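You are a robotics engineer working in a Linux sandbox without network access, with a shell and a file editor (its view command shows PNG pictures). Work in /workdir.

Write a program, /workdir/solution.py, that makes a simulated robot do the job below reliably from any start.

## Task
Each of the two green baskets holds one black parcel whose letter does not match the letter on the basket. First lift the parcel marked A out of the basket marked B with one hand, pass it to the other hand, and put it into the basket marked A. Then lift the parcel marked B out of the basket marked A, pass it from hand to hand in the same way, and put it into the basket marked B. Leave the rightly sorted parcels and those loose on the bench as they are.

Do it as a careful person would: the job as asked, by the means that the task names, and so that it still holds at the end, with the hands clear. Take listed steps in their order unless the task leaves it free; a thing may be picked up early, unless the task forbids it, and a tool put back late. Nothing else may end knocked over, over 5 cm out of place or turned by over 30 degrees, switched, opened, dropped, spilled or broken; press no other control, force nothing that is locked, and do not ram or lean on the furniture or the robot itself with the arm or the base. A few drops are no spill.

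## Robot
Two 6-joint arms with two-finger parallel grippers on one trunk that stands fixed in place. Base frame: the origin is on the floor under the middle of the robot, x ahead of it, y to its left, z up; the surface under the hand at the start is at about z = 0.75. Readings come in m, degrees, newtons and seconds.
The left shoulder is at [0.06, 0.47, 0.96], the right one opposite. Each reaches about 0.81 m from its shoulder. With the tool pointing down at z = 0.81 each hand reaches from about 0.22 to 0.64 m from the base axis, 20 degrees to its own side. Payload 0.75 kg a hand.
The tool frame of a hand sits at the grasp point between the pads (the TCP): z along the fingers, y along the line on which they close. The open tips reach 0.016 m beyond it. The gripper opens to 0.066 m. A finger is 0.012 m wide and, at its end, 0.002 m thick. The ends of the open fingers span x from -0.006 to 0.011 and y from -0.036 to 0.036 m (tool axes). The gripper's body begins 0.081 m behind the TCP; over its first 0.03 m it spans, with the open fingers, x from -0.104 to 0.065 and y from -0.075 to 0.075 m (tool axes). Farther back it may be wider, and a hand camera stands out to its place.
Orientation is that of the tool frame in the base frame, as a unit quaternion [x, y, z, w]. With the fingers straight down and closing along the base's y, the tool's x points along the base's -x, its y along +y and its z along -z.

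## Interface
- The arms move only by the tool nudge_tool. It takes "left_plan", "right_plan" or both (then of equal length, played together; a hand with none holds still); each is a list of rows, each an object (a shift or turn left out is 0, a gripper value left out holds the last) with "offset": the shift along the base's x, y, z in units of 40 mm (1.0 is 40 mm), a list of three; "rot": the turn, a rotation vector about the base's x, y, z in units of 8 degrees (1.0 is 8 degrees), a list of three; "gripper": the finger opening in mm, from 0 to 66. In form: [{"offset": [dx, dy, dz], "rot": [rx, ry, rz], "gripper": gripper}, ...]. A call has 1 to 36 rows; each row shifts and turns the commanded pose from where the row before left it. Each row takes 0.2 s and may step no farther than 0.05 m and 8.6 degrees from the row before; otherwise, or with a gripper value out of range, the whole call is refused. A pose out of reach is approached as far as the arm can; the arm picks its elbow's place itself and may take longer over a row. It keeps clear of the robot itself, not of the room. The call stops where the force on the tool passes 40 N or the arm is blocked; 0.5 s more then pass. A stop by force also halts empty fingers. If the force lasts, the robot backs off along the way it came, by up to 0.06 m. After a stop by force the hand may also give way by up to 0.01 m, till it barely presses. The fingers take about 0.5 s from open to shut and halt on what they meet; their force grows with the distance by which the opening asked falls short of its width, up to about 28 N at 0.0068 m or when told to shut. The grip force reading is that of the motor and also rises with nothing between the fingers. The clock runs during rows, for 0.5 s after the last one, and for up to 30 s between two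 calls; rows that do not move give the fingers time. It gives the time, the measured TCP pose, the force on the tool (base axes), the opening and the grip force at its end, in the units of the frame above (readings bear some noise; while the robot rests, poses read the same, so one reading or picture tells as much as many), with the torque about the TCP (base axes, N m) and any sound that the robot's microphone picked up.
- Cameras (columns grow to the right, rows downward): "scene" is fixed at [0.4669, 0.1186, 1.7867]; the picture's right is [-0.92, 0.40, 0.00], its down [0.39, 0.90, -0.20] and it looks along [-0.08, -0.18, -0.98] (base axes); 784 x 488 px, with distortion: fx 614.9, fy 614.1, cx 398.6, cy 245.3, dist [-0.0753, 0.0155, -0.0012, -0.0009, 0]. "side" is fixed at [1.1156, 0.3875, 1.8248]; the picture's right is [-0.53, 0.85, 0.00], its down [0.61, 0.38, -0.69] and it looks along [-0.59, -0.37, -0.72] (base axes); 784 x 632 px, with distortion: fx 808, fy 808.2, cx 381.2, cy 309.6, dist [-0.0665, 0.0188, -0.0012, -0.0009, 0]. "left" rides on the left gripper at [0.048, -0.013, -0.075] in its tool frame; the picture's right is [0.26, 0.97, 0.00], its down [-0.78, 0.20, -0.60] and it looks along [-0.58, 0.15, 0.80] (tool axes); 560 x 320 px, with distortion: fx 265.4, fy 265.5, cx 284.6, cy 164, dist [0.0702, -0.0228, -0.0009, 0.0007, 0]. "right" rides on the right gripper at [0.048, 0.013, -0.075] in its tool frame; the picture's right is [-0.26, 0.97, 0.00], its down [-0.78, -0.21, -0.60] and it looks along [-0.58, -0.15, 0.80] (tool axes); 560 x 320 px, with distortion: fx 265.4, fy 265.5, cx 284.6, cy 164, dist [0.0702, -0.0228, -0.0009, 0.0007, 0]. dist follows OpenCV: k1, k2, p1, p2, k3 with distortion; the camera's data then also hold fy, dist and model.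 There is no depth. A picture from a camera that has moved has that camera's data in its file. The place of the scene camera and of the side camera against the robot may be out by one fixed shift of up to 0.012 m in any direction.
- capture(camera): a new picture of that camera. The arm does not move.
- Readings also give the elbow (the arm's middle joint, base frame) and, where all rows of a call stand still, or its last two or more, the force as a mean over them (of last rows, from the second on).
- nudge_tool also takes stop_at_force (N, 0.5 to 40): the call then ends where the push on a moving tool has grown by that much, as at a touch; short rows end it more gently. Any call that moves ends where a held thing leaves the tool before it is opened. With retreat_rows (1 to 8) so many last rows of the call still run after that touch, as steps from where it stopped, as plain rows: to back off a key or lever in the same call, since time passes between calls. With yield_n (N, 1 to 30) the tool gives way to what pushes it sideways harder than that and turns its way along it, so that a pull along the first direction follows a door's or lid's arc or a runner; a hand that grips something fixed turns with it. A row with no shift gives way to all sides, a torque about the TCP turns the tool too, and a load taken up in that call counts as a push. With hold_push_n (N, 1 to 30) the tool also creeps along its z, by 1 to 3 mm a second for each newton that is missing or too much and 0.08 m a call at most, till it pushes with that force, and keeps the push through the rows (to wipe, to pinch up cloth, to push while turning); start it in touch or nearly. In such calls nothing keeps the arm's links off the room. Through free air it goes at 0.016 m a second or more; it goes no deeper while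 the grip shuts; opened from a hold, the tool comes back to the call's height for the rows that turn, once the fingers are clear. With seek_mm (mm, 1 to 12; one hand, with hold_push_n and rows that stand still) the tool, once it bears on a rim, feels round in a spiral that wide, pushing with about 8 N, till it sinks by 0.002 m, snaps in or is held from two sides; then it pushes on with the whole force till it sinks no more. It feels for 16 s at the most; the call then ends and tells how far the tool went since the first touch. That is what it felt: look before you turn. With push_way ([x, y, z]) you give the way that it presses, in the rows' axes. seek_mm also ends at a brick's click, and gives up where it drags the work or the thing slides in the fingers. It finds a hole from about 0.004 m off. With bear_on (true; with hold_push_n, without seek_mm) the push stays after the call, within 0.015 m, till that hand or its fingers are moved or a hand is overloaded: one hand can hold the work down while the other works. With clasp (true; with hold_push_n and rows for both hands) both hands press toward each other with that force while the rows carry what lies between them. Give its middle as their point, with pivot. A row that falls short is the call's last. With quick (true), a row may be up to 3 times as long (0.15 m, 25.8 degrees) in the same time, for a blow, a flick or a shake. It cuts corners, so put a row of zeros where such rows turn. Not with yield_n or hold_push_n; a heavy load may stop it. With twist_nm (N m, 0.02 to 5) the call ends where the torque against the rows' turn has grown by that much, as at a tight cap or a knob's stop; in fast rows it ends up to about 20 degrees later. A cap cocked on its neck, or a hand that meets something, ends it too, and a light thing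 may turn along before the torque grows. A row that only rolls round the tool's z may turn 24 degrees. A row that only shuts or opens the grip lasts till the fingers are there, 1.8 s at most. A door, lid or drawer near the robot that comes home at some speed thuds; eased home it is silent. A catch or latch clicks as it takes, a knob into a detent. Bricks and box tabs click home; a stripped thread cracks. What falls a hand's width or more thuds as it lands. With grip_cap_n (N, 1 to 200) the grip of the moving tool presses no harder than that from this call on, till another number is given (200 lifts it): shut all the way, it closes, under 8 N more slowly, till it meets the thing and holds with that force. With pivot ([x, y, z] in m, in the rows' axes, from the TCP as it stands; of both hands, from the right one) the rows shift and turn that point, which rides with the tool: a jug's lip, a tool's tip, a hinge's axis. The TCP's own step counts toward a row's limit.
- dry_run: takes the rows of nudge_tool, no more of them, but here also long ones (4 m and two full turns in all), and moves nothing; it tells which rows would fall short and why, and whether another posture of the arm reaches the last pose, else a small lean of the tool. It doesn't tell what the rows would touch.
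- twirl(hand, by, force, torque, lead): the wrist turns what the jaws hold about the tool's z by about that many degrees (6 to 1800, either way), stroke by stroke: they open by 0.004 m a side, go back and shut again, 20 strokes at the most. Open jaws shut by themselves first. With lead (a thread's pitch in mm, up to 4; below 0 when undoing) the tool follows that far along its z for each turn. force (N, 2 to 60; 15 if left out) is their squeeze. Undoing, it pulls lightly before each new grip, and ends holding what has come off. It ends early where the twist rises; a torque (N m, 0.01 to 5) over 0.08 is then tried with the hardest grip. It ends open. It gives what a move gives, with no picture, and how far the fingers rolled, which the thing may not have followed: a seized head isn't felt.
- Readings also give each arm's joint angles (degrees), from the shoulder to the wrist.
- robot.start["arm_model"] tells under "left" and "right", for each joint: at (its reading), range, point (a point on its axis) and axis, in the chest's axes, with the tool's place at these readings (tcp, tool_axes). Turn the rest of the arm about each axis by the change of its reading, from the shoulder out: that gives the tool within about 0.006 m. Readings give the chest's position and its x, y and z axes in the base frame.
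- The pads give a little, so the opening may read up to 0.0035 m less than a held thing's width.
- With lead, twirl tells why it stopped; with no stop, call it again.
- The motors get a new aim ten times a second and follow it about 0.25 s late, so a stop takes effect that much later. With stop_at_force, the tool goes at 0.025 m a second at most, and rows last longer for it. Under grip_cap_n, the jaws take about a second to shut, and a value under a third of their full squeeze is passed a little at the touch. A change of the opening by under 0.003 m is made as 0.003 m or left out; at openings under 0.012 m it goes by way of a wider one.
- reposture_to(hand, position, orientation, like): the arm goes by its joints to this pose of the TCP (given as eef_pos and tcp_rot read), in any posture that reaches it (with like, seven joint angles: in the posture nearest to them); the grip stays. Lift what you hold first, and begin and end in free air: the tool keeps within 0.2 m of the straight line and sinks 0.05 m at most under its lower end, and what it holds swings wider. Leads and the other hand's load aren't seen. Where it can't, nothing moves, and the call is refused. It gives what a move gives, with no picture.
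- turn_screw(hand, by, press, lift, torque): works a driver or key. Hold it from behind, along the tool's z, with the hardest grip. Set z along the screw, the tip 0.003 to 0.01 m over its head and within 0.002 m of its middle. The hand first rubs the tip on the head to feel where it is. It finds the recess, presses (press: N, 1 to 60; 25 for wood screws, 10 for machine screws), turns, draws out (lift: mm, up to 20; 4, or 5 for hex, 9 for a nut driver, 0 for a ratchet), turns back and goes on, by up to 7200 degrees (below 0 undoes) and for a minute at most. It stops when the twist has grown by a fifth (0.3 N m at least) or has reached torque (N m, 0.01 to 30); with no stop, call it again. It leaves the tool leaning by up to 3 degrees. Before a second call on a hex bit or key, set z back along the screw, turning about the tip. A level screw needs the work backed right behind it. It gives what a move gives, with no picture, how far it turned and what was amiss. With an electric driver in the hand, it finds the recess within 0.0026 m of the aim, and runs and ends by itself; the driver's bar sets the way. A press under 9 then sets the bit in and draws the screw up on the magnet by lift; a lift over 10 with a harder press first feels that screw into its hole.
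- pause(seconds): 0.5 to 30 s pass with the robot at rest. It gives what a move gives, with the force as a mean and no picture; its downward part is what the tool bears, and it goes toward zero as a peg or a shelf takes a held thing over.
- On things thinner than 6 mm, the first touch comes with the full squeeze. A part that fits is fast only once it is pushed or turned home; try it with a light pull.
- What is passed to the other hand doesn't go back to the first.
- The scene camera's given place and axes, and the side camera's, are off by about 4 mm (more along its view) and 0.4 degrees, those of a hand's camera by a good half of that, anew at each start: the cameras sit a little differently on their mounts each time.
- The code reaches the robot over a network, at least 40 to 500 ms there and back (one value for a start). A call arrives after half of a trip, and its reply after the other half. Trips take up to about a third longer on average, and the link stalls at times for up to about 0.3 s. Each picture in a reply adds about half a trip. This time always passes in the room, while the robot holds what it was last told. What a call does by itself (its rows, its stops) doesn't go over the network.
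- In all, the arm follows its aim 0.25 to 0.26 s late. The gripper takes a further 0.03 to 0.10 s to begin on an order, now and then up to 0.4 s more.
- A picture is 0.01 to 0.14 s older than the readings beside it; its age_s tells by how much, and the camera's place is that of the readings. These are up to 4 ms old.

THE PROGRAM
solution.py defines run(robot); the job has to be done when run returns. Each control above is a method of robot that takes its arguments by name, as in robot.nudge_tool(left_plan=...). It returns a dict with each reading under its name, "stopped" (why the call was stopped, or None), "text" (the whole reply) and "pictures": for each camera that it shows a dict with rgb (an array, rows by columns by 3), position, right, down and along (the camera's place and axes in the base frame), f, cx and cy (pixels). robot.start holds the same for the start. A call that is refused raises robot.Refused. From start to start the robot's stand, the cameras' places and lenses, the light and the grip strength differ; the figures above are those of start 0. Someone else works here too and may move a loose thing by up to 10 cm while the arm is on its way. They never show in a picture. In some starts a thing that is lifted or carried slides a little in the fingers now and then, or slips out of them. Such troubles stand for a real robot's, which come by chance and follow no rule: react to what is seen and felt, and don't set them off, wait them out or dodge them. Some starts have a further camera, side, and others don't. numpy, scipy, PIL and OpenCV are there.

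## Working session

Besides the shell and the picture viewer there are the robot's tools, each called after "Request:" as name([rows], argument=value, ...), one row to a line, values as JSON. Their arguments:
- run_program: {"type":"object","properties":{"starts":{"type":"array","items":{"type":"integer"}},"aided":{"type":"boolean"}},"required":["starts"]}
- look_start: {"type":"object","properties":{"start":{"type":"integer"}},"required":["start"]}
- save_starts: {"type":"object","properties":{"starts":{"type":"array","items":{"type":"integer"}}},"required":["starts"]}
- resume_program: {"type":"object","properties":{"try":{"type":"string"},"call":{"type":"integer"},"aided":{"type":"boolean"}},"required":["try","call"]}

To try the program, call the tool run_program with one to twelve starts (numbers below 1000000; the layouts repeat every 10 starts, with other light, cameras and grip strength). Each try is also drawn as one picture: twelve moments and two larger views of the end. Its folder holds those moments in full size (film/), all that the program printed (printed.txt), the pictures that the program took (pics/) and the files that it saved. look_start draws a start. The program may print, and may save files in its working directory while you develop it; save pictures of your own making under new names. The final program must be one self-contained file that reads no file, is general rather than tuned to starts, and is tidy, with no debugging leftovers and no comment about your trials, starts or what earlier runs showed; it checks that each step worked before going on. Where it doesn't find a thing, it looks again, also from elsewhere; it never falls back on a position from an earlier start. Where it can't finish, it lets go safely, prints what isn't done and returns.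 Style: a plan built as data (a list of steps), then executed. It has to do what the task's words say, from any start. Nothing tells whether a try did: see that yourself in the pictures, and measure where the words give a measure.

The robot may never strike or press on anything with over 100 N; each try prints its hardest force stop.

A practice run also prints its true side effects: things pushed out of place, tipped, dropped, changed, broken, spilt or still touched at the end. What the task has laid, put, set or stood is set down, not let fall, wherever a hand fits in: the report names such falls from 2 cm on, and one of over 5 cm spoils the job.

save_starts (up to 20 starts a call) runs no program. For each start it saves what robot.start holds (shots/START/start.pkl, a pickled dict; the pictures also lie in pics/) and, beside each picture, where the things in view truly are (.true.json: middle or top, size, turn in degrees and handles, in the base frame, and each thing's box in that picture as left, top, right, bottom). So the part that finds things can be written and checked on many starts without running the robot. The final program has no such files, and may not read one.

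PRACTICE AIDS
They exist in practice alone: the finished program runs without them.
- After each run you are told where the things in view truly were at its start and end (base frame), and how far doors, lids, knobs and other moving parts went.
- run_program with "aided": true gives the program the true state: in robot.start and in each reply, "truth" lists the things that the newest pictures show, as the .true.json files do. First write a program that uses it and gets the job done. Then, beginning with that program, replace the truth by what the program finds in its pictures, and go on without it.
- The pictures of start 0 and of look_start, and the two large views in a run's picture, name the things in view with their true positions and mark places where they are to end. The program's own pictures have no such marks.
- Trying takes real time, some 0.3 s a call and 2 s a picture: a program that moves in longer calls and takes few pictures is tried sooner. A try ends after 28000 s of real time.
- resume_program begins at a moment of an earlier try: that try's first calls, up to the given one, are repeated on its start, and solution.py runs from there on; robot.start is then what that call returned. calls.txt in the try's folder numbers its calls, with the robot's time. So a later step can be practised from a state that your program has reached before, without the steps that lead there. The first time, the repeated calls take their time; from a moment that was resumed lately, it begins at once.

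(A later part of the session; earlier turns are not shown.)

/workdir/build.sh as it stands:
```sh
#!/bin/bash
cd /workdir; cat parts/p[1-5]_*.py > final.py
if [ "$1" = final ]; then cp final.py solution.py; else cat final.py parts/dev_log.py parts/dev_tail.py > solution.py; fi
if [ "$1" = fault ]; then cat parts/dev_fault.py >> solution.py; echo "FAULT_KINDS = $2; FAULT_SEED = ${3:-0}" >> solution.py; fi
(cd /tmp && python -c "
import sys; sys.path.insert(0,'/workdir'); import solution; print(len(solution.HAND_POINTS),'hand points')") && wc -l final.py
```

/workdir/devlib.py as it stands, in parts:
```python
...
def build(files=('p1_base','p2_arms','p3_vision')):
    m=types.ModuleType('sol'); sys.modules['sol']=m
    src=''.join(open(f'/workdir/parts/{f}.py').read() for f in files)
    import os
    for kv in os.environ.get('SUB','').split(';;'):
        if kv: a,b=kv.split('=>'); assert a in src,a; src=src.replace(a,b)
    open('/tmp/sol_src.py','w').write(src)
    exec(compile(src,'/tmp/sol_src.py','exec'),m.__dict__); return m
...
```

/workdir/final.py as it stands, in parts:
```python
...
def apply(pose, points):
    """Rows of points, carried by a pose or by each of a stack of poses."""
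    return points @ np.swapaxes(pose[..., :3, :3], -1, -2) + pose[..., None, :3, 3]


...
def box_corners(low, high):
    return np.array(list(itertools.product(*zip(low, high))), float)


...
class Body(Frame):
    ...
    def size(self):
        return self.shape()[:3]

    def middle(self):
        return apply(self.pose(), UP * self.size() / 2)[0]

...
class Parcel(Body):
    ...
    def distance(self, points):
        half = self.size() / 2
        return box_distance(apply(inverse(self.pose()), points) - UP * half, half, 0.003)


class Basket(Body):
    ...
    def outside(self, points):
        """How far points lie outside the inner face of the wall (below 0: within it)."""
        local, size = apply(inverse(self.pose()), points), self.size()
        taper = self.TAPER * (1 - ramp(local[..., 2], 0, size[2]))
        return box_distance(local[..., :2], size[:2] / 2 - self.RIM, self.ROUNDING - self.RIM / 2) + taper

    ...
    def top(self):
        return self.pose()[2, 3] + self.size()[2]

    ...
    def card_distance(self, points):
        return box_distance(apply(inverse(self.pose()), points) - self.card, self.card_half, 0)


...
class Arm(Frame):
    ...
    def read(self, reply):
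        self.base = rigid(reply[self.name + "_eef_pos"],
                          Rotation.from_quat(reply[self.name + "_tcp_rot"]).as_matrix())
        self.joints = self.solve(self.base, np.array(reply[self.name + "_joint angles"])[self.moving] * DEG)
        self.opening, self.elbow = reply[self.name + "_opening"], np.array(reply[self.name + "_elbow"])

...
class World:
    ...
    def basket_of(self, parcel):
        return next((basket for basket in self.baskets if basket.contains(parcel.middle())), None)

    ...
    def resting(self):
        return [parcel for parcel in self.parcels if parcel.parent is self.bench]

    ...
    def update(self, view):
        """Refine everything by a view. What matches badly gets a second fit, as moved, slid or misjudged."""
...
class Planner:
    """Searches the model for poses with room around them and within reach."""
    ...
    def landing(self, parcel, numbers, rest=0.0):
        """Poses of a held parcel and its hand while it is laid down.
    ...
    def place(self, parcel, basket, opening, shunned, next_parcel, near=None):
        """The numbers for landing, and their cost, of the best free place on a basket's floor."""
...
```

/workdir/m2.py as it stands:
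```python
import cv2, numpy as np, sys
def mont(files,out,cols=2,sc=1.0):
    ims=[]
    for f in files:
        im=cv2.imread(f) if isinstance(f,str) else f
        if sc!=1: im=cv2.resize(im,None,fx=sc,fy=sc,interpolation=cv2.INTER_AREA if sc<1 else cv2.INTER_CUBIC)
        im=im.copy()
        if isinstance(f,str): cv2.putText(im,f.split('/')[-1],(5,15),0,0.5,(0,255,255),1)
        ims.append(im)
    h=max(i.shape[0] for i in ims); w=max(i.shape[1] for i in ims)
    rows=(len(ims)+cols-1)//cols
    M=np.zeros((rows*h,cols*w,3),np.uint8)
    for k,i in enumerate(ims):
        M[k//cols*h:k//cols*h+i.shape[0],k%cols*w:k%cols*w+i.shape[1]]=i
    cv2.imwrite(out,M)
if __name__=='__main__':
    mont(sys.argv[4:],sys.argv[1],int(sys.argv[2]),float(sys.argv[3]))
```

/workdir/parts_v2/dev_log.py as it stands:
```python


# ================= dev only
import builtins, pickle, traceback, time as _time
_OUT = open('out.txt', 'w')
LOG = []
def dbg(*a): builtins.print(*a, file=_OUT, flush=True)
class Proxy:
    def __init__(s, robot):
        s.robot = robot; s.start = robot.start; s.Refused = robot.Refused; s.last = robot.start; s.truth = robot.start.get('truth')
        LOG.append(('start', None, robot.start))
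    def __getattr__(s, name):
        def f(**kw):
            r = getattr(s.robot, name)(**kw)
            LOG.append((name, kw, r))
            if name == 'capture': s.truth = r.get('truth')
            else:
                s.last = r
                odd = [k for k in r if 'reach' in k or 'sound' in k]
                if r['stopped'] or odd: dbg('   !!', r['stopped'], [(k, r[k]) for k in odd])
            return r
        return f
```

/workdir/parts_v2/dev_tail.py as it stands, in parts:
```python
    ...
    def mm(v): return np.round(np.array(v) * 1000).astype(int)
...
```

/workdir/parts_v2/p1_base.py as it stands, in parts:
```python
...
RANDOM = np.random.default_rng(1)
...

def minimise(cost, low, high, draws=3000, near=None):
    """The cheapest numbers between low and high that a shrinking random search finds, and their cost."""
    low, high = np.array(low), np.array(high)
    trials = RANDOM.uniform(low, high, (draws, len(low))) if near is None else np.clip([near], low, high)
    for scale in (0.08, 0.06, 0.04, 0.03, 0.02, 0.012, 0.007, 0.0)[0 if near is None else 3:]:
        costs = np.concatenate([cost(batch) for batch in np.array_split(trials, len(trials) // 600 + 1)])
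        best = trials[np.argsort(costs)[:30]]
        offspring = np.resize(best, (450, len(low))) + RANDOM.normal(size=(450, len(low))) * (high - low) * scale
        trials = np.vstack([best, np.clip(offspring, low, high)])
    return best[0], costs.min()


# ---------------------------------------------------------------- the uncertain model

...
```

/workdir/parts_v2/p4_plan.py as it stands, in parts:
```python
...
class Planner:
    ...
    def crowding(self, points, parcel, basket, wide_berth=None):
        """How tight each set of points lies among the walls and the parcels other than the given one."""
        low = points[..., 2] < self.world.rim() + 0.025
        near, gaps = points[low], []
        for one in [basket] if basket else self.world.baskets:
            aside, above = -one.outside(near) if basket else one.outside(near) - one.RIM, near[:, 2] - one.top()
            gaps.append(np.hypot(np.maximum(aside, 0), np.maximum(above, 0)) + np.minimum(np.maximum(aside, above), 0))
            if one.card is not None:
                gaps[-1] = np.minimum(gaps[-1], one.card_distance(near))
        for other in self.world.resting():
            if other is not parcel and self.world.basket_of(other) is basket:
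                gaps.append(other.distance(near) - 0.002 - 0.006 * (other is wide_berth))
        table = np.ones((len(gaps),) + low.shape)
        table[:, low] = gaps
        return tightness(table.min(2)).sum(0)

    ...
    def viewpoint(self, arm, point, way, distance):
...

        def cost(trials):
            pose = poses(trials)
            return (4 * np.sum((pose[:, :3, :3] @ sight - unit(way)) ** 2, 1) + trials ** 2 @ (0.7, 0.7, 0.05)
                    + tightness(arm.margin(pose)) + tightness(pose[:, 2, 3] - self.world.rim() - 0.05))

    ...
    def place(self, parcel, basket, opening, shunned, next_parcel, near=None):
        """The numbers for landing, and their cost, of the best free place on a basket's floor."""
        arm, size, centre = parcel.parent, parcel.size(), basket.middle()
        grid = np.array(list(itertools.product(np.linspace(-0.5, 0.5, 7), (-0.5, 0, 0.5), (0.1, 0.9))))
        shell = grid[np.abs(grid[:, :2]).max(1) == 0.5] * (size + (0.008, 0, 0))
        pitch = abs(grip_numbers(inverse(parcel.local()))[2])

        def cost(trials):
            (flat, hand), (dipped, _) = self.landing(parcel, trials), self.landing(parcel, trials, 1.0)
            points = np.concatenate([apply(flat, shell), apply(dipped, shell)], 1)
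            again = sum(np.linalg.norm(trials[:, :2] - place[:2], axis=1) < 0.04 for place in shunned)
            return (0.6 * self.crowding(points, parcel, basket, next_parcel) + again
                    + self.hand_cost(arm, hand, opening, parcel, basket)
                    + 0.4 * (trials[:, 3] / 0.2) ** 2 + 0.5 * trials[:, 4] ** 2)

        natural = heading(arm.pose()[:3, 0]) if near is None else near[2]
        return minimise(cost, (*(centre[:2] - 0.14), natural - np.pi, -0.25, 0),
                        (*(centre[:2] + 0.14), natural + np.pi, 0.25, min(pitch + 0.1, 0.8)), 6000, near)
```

```bash
cd /workdir && cat > t_slot.py <<'E'
# first placement of A from logged snapshots: chosen place, and true-geometry gaps of parcel and hand
from devlib import *
import glob,re
S=build(('p1_base','p2_arms','p3_vision','p4_plan','p5_job')); mm=lambda v:np.round(np.array(v)*1000).astype(int)
def load(blob):
    table=pickle.loads(blob); objs=[object.__new__(getattr(S,n)) for n,_ in table]
    def dec(o):
        if isinstance(o,tuple) and len(o)==2 and isinstance(o[0],str) and o[0]=='@': return objs[o[1]]
        if isinstance(o,list): return [dec(v) for v in o]
        if isinstance(o,dict): return {k:dec(v) for k,v in o.items()}
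        return o
    for o,(n,d) in zip(objs,table): o.__dict__.update({k:dec(v) for k,v in d.items()})
    return objs[0]
def gaps(w,pts,p,b):
    low=pts[pts[:,2]<b.top()]
    return mm([(-b.outside(low)).min(), b.card_distance(low).min() if b.card is not None else 1, min(o.distance(low).min() for o in w.resting() if w.basket_of(o) is b)])
for f in sorted(sum([glob.glob(a) for a in sys.argv[1:]],[])):
    n0=int(re.search(r'== set_down call (\d+)',open(f+'/out.txt').read())[1])
    w=load(next(b for n,c,b in pickle.load(open(f+'/snaps.pkl','rb')) if n>n0)); P=S.Planner(w)
    p=next(q for q in w.parcels if q.parent in w.arms); b=max(w.baskets,key=lambda k:k.looks_like_a)
    nxt=min([q for q in w.resting() if w.basket_of(q) is b],key=lambda q:q.looks_like_a); op=p.parent.opening+0.011; out=[]
    for k in range(2):
        n,c=P.place(p,b,op,[],nxt); flat,hand=P.landing(p,n)
        pts=S.apply(flat,S.box_corners((-.5,-.5,.1),(.5,.5,.9))*p.size()); pts=np.vstack([pts*s+np.roll(pts,r,0)*(1-s) for s in np.linspace(0,1,8) for r in range(1,8)])
        out.append(f"{c:.1f} {mm(n[:2]-b.middle()[:2])} {np.round(np.degrees(n[2:])).astype(int)} P{gaps(w,pts,p,b)} H{gaps(w,S.apply(hand,S.HAND_POINTS+S.HAND_SHIFTS*op),p,b)}")
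    print(f[9:],' | '.join(out))
E
(python t_slot.py 'runs/022*' > /tmp/a.txt & SUB='0.6 * self.crowding(points, parcel, basket, next_parcel)=>0.35 * self.crowding(points, parcel, basket, next_parcel) ** 2' python t_slot.py 'runs/022*' > /tmp/b.txt; wait); cat /tmp/a.txt; echo; cat /tmp/b.txt
```

```text
start306 2.7 [-61  71] [184 -11  39] P[ 10 147  11] H[  4 198   7] | 2.7 [ 81 -26] [179  -2  13] P[ 6  8 14] H[14 83  7]
start307 2.4 [-69  71] [184 -10  42] P[ 11 156  13] H[  6 210   5] | 2.3 [-72  69] [184  -8  41] P[ 12 160  12] H[  4 216   6]
start308 2.4 [ 70 -41] [78 -9 16] P[ 8 44  5] H[21 12 12] | 2.3 [ 73 -44] [ 81 -12  11] P[ 7 44  8] H[24 15 11]
start309 2.3 [-65  71] [183 -10  37] P[ 12 153  11] H[  5 205   7] | 2.3 [ 75 -46] [ 82 -10  10] P[ 5 43  7] H[22 14 12]
start4410 2.6 [-61  72] [186 -11  43] P[  9 147  12] H[  4 200   6] | 2.7 [-58  71] [183 -10  42] P[ 12 145  10] H[  5 200   6]
start4411 2.4 [ 87 -46] [-272  -12   10] P[ 6 37  9] H[19 10 12] | 2.4 [ 82 -45] [-274  -11   12] P[ 7 40  8] H[21 13 12]
start4412 2.1 [ 69 -42] [ 77 -10  13] P[ 8 44  5] H[22 13 14] | 2.0 [ 84 -45] [ 88 -11  10] P[ 7 39  9] H[20 11 12]
start4413 1.8 [-56  71] [-175  -11   38] P[ 10 145  12] H[  6 194  10] | 1.7 [-42  72] [-177  -11   29] P[ 11 132  12] H[  7 191  12]
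start55514 2.5 [-74  72] [184 -10  39] P[ 10 161  13] H[  3 213   7] | 2.6 [-61  70] [183  -7  35] P[ 12 149  11] H[  2 206   8]
start55515 1.7 [ 82 -47] [86 -9  9] P[ 7 39  9] H[20 11 14] | 1.8 [ 79 -46] [ 84 -10  10] P[ 7 41  9] H[22 13 13]
start55516 2.1 [-70  63] [-175   -3   32] P[ 15 157  12] H[  2 214   8] | 2.8 [ 84 -37] [-180    4   13] P[ 3  8 15] H[27 80  8]
start55517 2.7 [-54  70] [-178   -9   40] P[ 13 143   9] H[  4 201   6] | 2.9 [-53  69] [-179  -10   44] P[ 15 142   8] H[  5 195   7]

start306 2.4 [-63  70] [183 -10  37] P[ 12 150  10] H[  3 203   7] | 3.1 [-47  68] [186  -4  28] P[  9 133  11] H[ -1 193   7]
start307 2.2 [-66  71] [185 -12  44] P[ 10 153  13] H[  7 204   5] | 2.1 [-69  70] [184  -9  42] P[ 11 157  12] H[  5 211   6]
start308 2.3 [ 87 -44] [ 88 -11   8] P[ 8 36 10] H[17  8  9] | 2.3 [ 87 -45] [ 88 -12  11] P[ 7 36 10] H[18  9 10]
start309 2.0 [-74  71] [184 -10  37] P[ 11 161  12] H[  5 213   6] | 2.1 [-64  70] [182  -7  34] P[ 13 152  11] H[  2 209   8]
start4410 2.4 [-68  72] [186 -10  42] P[  9 154  14] H[  3 207   7] | 2.3 [-61  71] [186 -10  41] P[  9 147  12] H[  4 200   6]
start4411 1.9 [-53  72] [-178  -11   33] P[ 12 141  11] H[  4 200   9] | 2.0 [-55  73] [-178  -14   37] P[ 11 144  11] H[  7 197   9]
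start4412 2.1 [ 83 -46] [ 87 -11  10] P[ 7 40  9] H[20 12 13] | 2.3 [-44  75] [180 -12  35] P[ 11 132  12] H[  3 191   8]
start4413 1.4 [-42  73] [-176  -11   28] P[  9 132  13] H[  6 191  11] | 1.5 [-52  72] [-178  -12   34] P[ 12 142  12] H[  7 197  12]
start55514 2.2 [-63  70] [183  -8  38] P[ 12 151  11] H[  3 205   7] | 2.3 [-69  69] [183  -7  37] P[ 12 156  11] H[  3 212   7]
start55515 1.8 [ 80 -46] [86 -9  9] P[ 8 41  9] H[21 12 13] | 1.9 [ 84 -46] [ 86 -13   7] P[ 8 39  9] H[22 12 11]
start55516 1.5 [-67  67] [-176   -8   37] P[ 14 154  12] H[  5 206   9] | 1.6 [-48  66] [-178   -6   30] P[ 15 136  11] H[  4 197  10]
start55517 2.5 [-55  72] [-178   -9   40] P[ 11 144  12] H[  1 201   8] | 2.5 [-54  69] [-175   -8   39] P[ 11 142  10] H[  3 199   6]
```

```bash
cd /workdir && python - <<'E'
p='parts/p4_plan.py'; s=open(p).read()
a='''                gaps[-1] = np.minimum(gaps[-1], one.card_distance(near))
'''
assert a in s
s=s.replace(a,'''                gaps.append(one.card_distance(near) - 0.002)
''')
open(p,'w').write(s)
E
(python t_slot.py 'runs/022*' > /tmp/a.txt & python t_slot.py 'runs/020*' 'runs/021*' > /tmp/b.txt; wait); cat /tmp/a.txt /tmp/b.txt | sed 's/  */ /g'
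```

```text
start306 2.7 [-56 70] [182 -9 36] P[ 13 144 9] H[ 3 199 7] | 3.2 [ 76 -43] [ 83 -10 19] P[ 7 42 6] H[23 14 11]
start307 2.4 [-66 70] [185 -10 42] P[ 10 153 13] H[ 6 205 6] | 2.5 [-61 69] [184 -6 41] P[ 12 149 12] H[ 2 205 8]
start308 2.5 [ 70 -40] [78 -9 17] P[ 9 42 4] H[21 12 12] | 2.4 [ 83 -44] [ 87 -11 14] P[ 8 39 9] H[21 12 11]
start309 2.3 [-60 71] [184 -9 35] P[ 11 147 12] H[ 4 201 7] | 2.3 [-68 70] [182 -9 37] P[ 13 156 11] H[ 4 210 7]
start4410 2.6 [-69 72] [185 -11 44] P[ 10 156 12] H[ 4 207 6] | 2.6 [-66 71] [185 -10 43] P[ 10 153 12] H[ 4 205 7]
start4411 2.2 [-50 72] [-178 -11 32] P[ 12 139 11] H[ 5 198 9] | 2.6 [ 82 -45] [-274 -11 13] P[ 7 40 7] H[21 12 13]
start4412 2.5 [ 68 -44] [78 -8 16] P[ 6 45 7] H[23 14 14] | 2.4 [ 76 -44] [85 -9 14] P[ 8 43 7] H[23 14 12]
start4413 2.0 [-55 69] [-176 -7 33] P[ 12 144 12] H[ 3 199 11] | 1.7 [-51 74] [-178 -13 34] P[ 10 141 13] H[ 7 197 13]
start55514 2.5 [-60 71] [184 -11 40] P[ 10 147 11] H[ 5 197 6] | 2.6 [-62 70] [185 -7 35] P[ 10 149 13] H[ 2 205 7]
start55515 1.9 [ 80 -46] [ 85 -11 9] P[ 7 41 9] H[23 13 12] | 1.9 [ 77 -46] [83 -9 10] P[ 7 41 8] H[21 12 14]
start55516 1.8 [-53 69] [-178 -9 37] P[ 14 142 11] H[ 5 195 11] | 2.8 [ 85 -47] [-272 -11 10] P[ 5 38 7] H[21 12 10]
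start55517 2.6 [-70 69] [-175 -7 39] P[ 11 157 12] H[ 3 214 6] | 2.8 [-53 69] [-175 -7 38] P[ 10 141 11] H[ 3 199 6]
start200 3.1 [-48 76] [-180 -14 39] P[ 10 137 13] H[ 4 196 6] | 3.3 [ 71 -41] [-284 -11 19] P[ 9 42 2] H[21 12 9]
start201 2.4 [ 74 -43] [ 81 -12 11] P[ 7 43 7] H[23 14 12] | 2.4 [-71 70] [184 -10 36] P[ 11 159 11] H[ 4 212 7]
start202 3.4 [64 13] [-71 3 38] P[ 34 41 -13] H[19 10 10] | 3.0 [-51 67] [185 -5 37] P[ 12 138 10] H[ 1 197 6]
start203 2.9 [-61 69] [186 -8 39] P[ 10 148 12] H[ 2 198 5] | 2.9 [-62 69] [186 -8 37] P[ 11 148 11] H[ 3 201 5]
start204 2.8 [-64 69] [183 -9 38] P[ 13 152 10] H[ 3 203 6] | 3.0 [-51 67] [184 -6 32] P[ 14 139 8] H[ 3 197 6]
start205 3.7 [92 2] [-97 10 29] P[ 24 29 -17] H[19 10 13] | 2.4 [-53 73] [-177 -10 37] P[ 10 141 12] H[ 3 196 8]
start120 2.4 [-65 74] [-177 -13 41] P[ 9 151 12] H[ 5 203 8] | 2.6 [-46 69] [-177 -7 33] P[ 13 133 9] H[ 2 195 8]
start121 1.9 [-70 69] [-174 -9 37] P[ 10 157 14] H[ 5 208 8] | 1.9 [-73 67] [-175 -8 35] P[ 13 160 12] H[ 5 214 8]
start122 2.3 [ 81 -42] [ 88 -12 15] P[ 9 41 7] H[26 15 11] | 2.1 [ 82 -43] [88 -9 12] P[ 8 39 8] H[20 11 14]
```

```bash
cd /workdir && python - <<'E'
p='parts/p1_base.py'; s=open(p).read()
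old=s[s.index('def minimise('):s.index('# ---------------------------------------------------------------- the uncertain model')]
new='''def cheapest(cost, trials, count):
    costs = np.concatenate([cost(batch) for batch in np.array_split(trials, len(trials) // 600 + 1)])
    return trials[np.argsort(costs)[:count]]


def minimise(cost, low, high, draws, near=None, sieve=None):
    """The cheapest numbers between low and high that a shrinking random search finds, and their cost.

    The search starts from near, or else from random draws, of which a quicker cost, the sieve, may pass only a few.
    """
    low, high = np.array(low), np.array(high)
    trials = RANDOM.uniform(low, high, (draws, len(low))) if near is None else np.clip([near], low, high)
    if sieve:
        trials = cheapest(sieve, trials, draws // 30)
    for scale in (0.08, 0.06, 0.04, 0.03, 0.02, 0.012, 0.007)[0 if near is None and not sieve else 2:]:
        best = cheapest(cost, trials, 30)
        offspring = np.resize(best, (450, len(low))) + RANDOM.normal(size=(450, len(low))) * (high - low) * scale
        trials = np.vstack([best, np.clip(offspring, low, high)])
    best = cheapest(cost, trials, 1)
    return best[0], cost(best)[0]


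'''
s=s.replace(old,new); open(p,'w').write(s)
p='parts/p4_plan.py'; s=open(p).read()
s=s.replace('(-0.5, 0, 0.5), (0.1, 0.9))))','(-0.5, 0, 0.5), (0.1, 0.5, 0.9))))')
s=s.replace('''        def cost(trials):
            (flat, hand), (dipped, _)''','''        def sieve(trials):
            return self.crowding(apply(self.landing(parcel, trials)[0], shell[1::3]), parcel, basket)

        def cost(trials):
            (flat, hand), (dipped, _)''')
s=s.replace('min(pitch + 0.1, 0.8)), 6000, near)','min(pitch + 0.1, 0.8)), 120000, near, sieve)')
open(p,'w').write(s)
E
sed -i 's/n,c=P.place(p,b,op,\[\],nxt);/t0=time.process_time(); n,c=P.place(p,b,op,[],nxt); t0=time.process_time()-t0;/; s/out.append(f"{c:.1f} /out.append(f"{t0:.0f}s {c:.1f} /' t_slot.py
(python t_slot.py 'runs/022*' > /tmp/a.txt & python t_slot.py 'runs/020*' 'runs/021*' > /tmp/b.txt; wait); cat /tmp/a.txt /tmp/b.txt | sed 's/  */ /g'
```

```text
start306 7s 2.9 [-62 70] [182 -9 39] P[ 12 149 10] H[ 2 201 9] | 7s 2.7 [-57 70] [184 -11 38] P[ 11 144 9] H[ 5 195 6]
start307 7s 2.5 [-40 75] [180 -12 37] P[ 11 129 13] H[ 4 192 7] | 6s 2.4 [-60 70] [185 -9 42] P[ 10 147 12] H[ 5 201 6]
start308 5s 2.4 [ 85 -43] [ 87 -12 12] P[ 9 38 8] H[21 11 10] | 6s 2.5 [ 85 -45] [ 88 -10 12] P[ 7 37 10] H[18 9 10]
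start309 5s 2.4 [-57 71] [184 -10 36] P[ 11 144 11] H[ 5 197 6] | 7s 2.4 [-59 71] [183 -11 36] P[ 12 147 11] H[ 6 200 6]
start4410 6s 2.7 [-60 71] [185 -10 43] P[ 10 146 11] H[ 4 199 6] | 7s 2.7 [-57 70] [186 -9 40] P[ 10 143 11] H[ 4 198 6]
start4411 6s 2.3 [-49 73] [-178 -12 37] P[ 10 138 12] H[ 4 191 10] | 5s 2.2 [-49 74] [-177 -12 35] P[ 9 137 12] H[ 5 192 9]
start4412 5s 2.2 [ 83 -46] [ 87 -13 9] P[ 7 40 9] H[22 13 12] | 6s 2.3 [ 70 -43] [ 79 -11 13] P[ 7 44 5] H[23 14 13]
start4413 5s 1.8 [-43 72] [-179 -12 32] P[ 12 133 11] H[ 6 191 13] | 6s 1.8 [-41 73] [-179 -13 33] P[ 12 132 11] H[ 7 189 13]
start55514 4s 2.6 [-60 70] [184 -9 38] P[ 11 147 11] H[ 3 200 7] | 7s 2.5 [-61 71] [185 -9 37] P[ 9 148 12] H[ 3 201 6]
start55515 4s 2.0 [ 79 -45] [ 86 -10 12] P[ 8 42 8] H[24 15 12] | 4s 1.9 [ 82 -46] [ 85 -10 9] P[ 8 39 9] H[20 11 14]
start55516 4s 1.8 [-73 69] [-176 -8 35] P[ 12 161 14] H[ 4 216 10] | 4s 1.8 [-62 70] [-176 -11 37] P[ 12 149 14] H[ 7 201 9]
start55517 4s 2.7 [-57 69] [-176 -9 43] P[ 11 144 10] H[ 4 197 6] | 4s 2.6 [-63 70] [-175 -9 43] P[ 10 150 12] H[ 4 202 6]
start200 7s 3.0 [-59 68] [-174 -7 42] P[ 12 145 10] H[ 3 197 4] | 7s 3.0 [-68 69] [-174 -9 44] P[ 11 154 12] H[ 4 203 4]
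start201 7s 2.3 [ 87 -46] [ 88 -13 10] P[ 7 37 10] H[21 11 11] | 6s 2.5 [ 69 -42] [ 76 -11 14] P[ 7 44 5] H[24 15 11]
start202 5s 2.8 [-73 69] [185 -8 39] P[ 11 159 12] H[ 2 216 6] | 6s 2.8 [-71 70] [184 -9 42] P[ 11 158 12] H[ 3 211 6]
start203 5s 3.0 [ 75 -43] [ 81 -11 17] P[ 7 43 6] H[23 14 11] | 7s 3.0 [-62 68] [186 -6 36] P[ 12 149 11] H[ 3 203 5]
start204 6s 2.7 [ 87 -46] [ 88 -14 10] P[ 6 37 9] H[21 12 10] | 7s 2.7 [ 85 -46] [ 87 -13 10] P[ 6 39 10] H[21 12 10]
start205 7s 2.5 [-53 72] [-179 -10 35] P[ 12 141 11] H[ 4 200 8] | 6s 2.5 [-57 72] [-178 -9 36] P[ 12 144 12] H[ 2 201 8]
start120 5s 2.5 [-56 73] [-177 -12 41] P[ 11 143 10] H[ 5 196 8] | 6s 2.4 [-56 73] [-175 -12 38] P[ 9 142 11] H[ 5 198 7]
start121 5s 2.0 [-73 69] [-175 -10 38] P[ 12 161 13] H[ 6 211 8] | 7s 1.9 [-74 68] [-175 -9 37] P[ 11 161 13] H[ 6 213 8]
start122 5s 2.0 [ 83 -43] [ 88 -10 11] P[ 8 39 8] H[20 11 13] | 7s 2.4 [-76 73] [183 -11 37] P[ 9 161 11] H[ 5 216 7]
```

```bash
cd /workdir && sed -i 's/\[0 if near is None and not sieve else 2:\]/[0 if near is None else 3:]/' parts/p1_base.py && (python t_slot.py 'runs/022*' > /tmp/a.txt & python t_slot.py 'runs/020*' 'runs/021*' > /tmp/b.txt; wait); cat /tmp/a.txt /tmp/b.txt | sed 's/  */ /g; s/\[ /[/g' | python -c "
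import sys,re,collections
c=collections.Counter(); lo=[]; d=[]
for l in sys.stdin:
    r=re.findall(r's (\d\.\d) \[(-?\d+) (-?\d+)\] \[.*?\] P\[(.*?)\] H\[(.*?)\]',l); d.append(round(abs(float(r[0][0])-float(r[1][0])),1))
    for x in r: c[(int(x[1])>0,int(x[2])//25)]+=1; lo.append((min(map(int,x[3].split())),min(map(int,x[4].split()))))
print(c,'least parcel gap',min(a for a,b in lo),'least hand gap',min(b for a,b in lo),'cost spread',max(d))"
./build.sh final && awk 'length>120{print FNR}' solution.py; python -m pyflakes solution.py 2>/dev/null; grep -nE "open\(|pickle|truth|dbg|import " solution.py
```

```text
Counter({(False, 2): 29, (True, -2): 13}) least parcel gap 5 least hand gap 2 cost spread 0.1
363 hand points
1550 final.py
6:import itertools
7:from collections import Counter
9:import cv2
10:import numpy as np
11:from numpy.lib.stride_tricks import sliding_window_view
12:from scipy.ndimage import grey_opening, map_coordinates, maximum_filter1d, uniform_filter
13:from scipy.spatial import ConvexHull
14:from scipy.spatial.transform import Rotation
```

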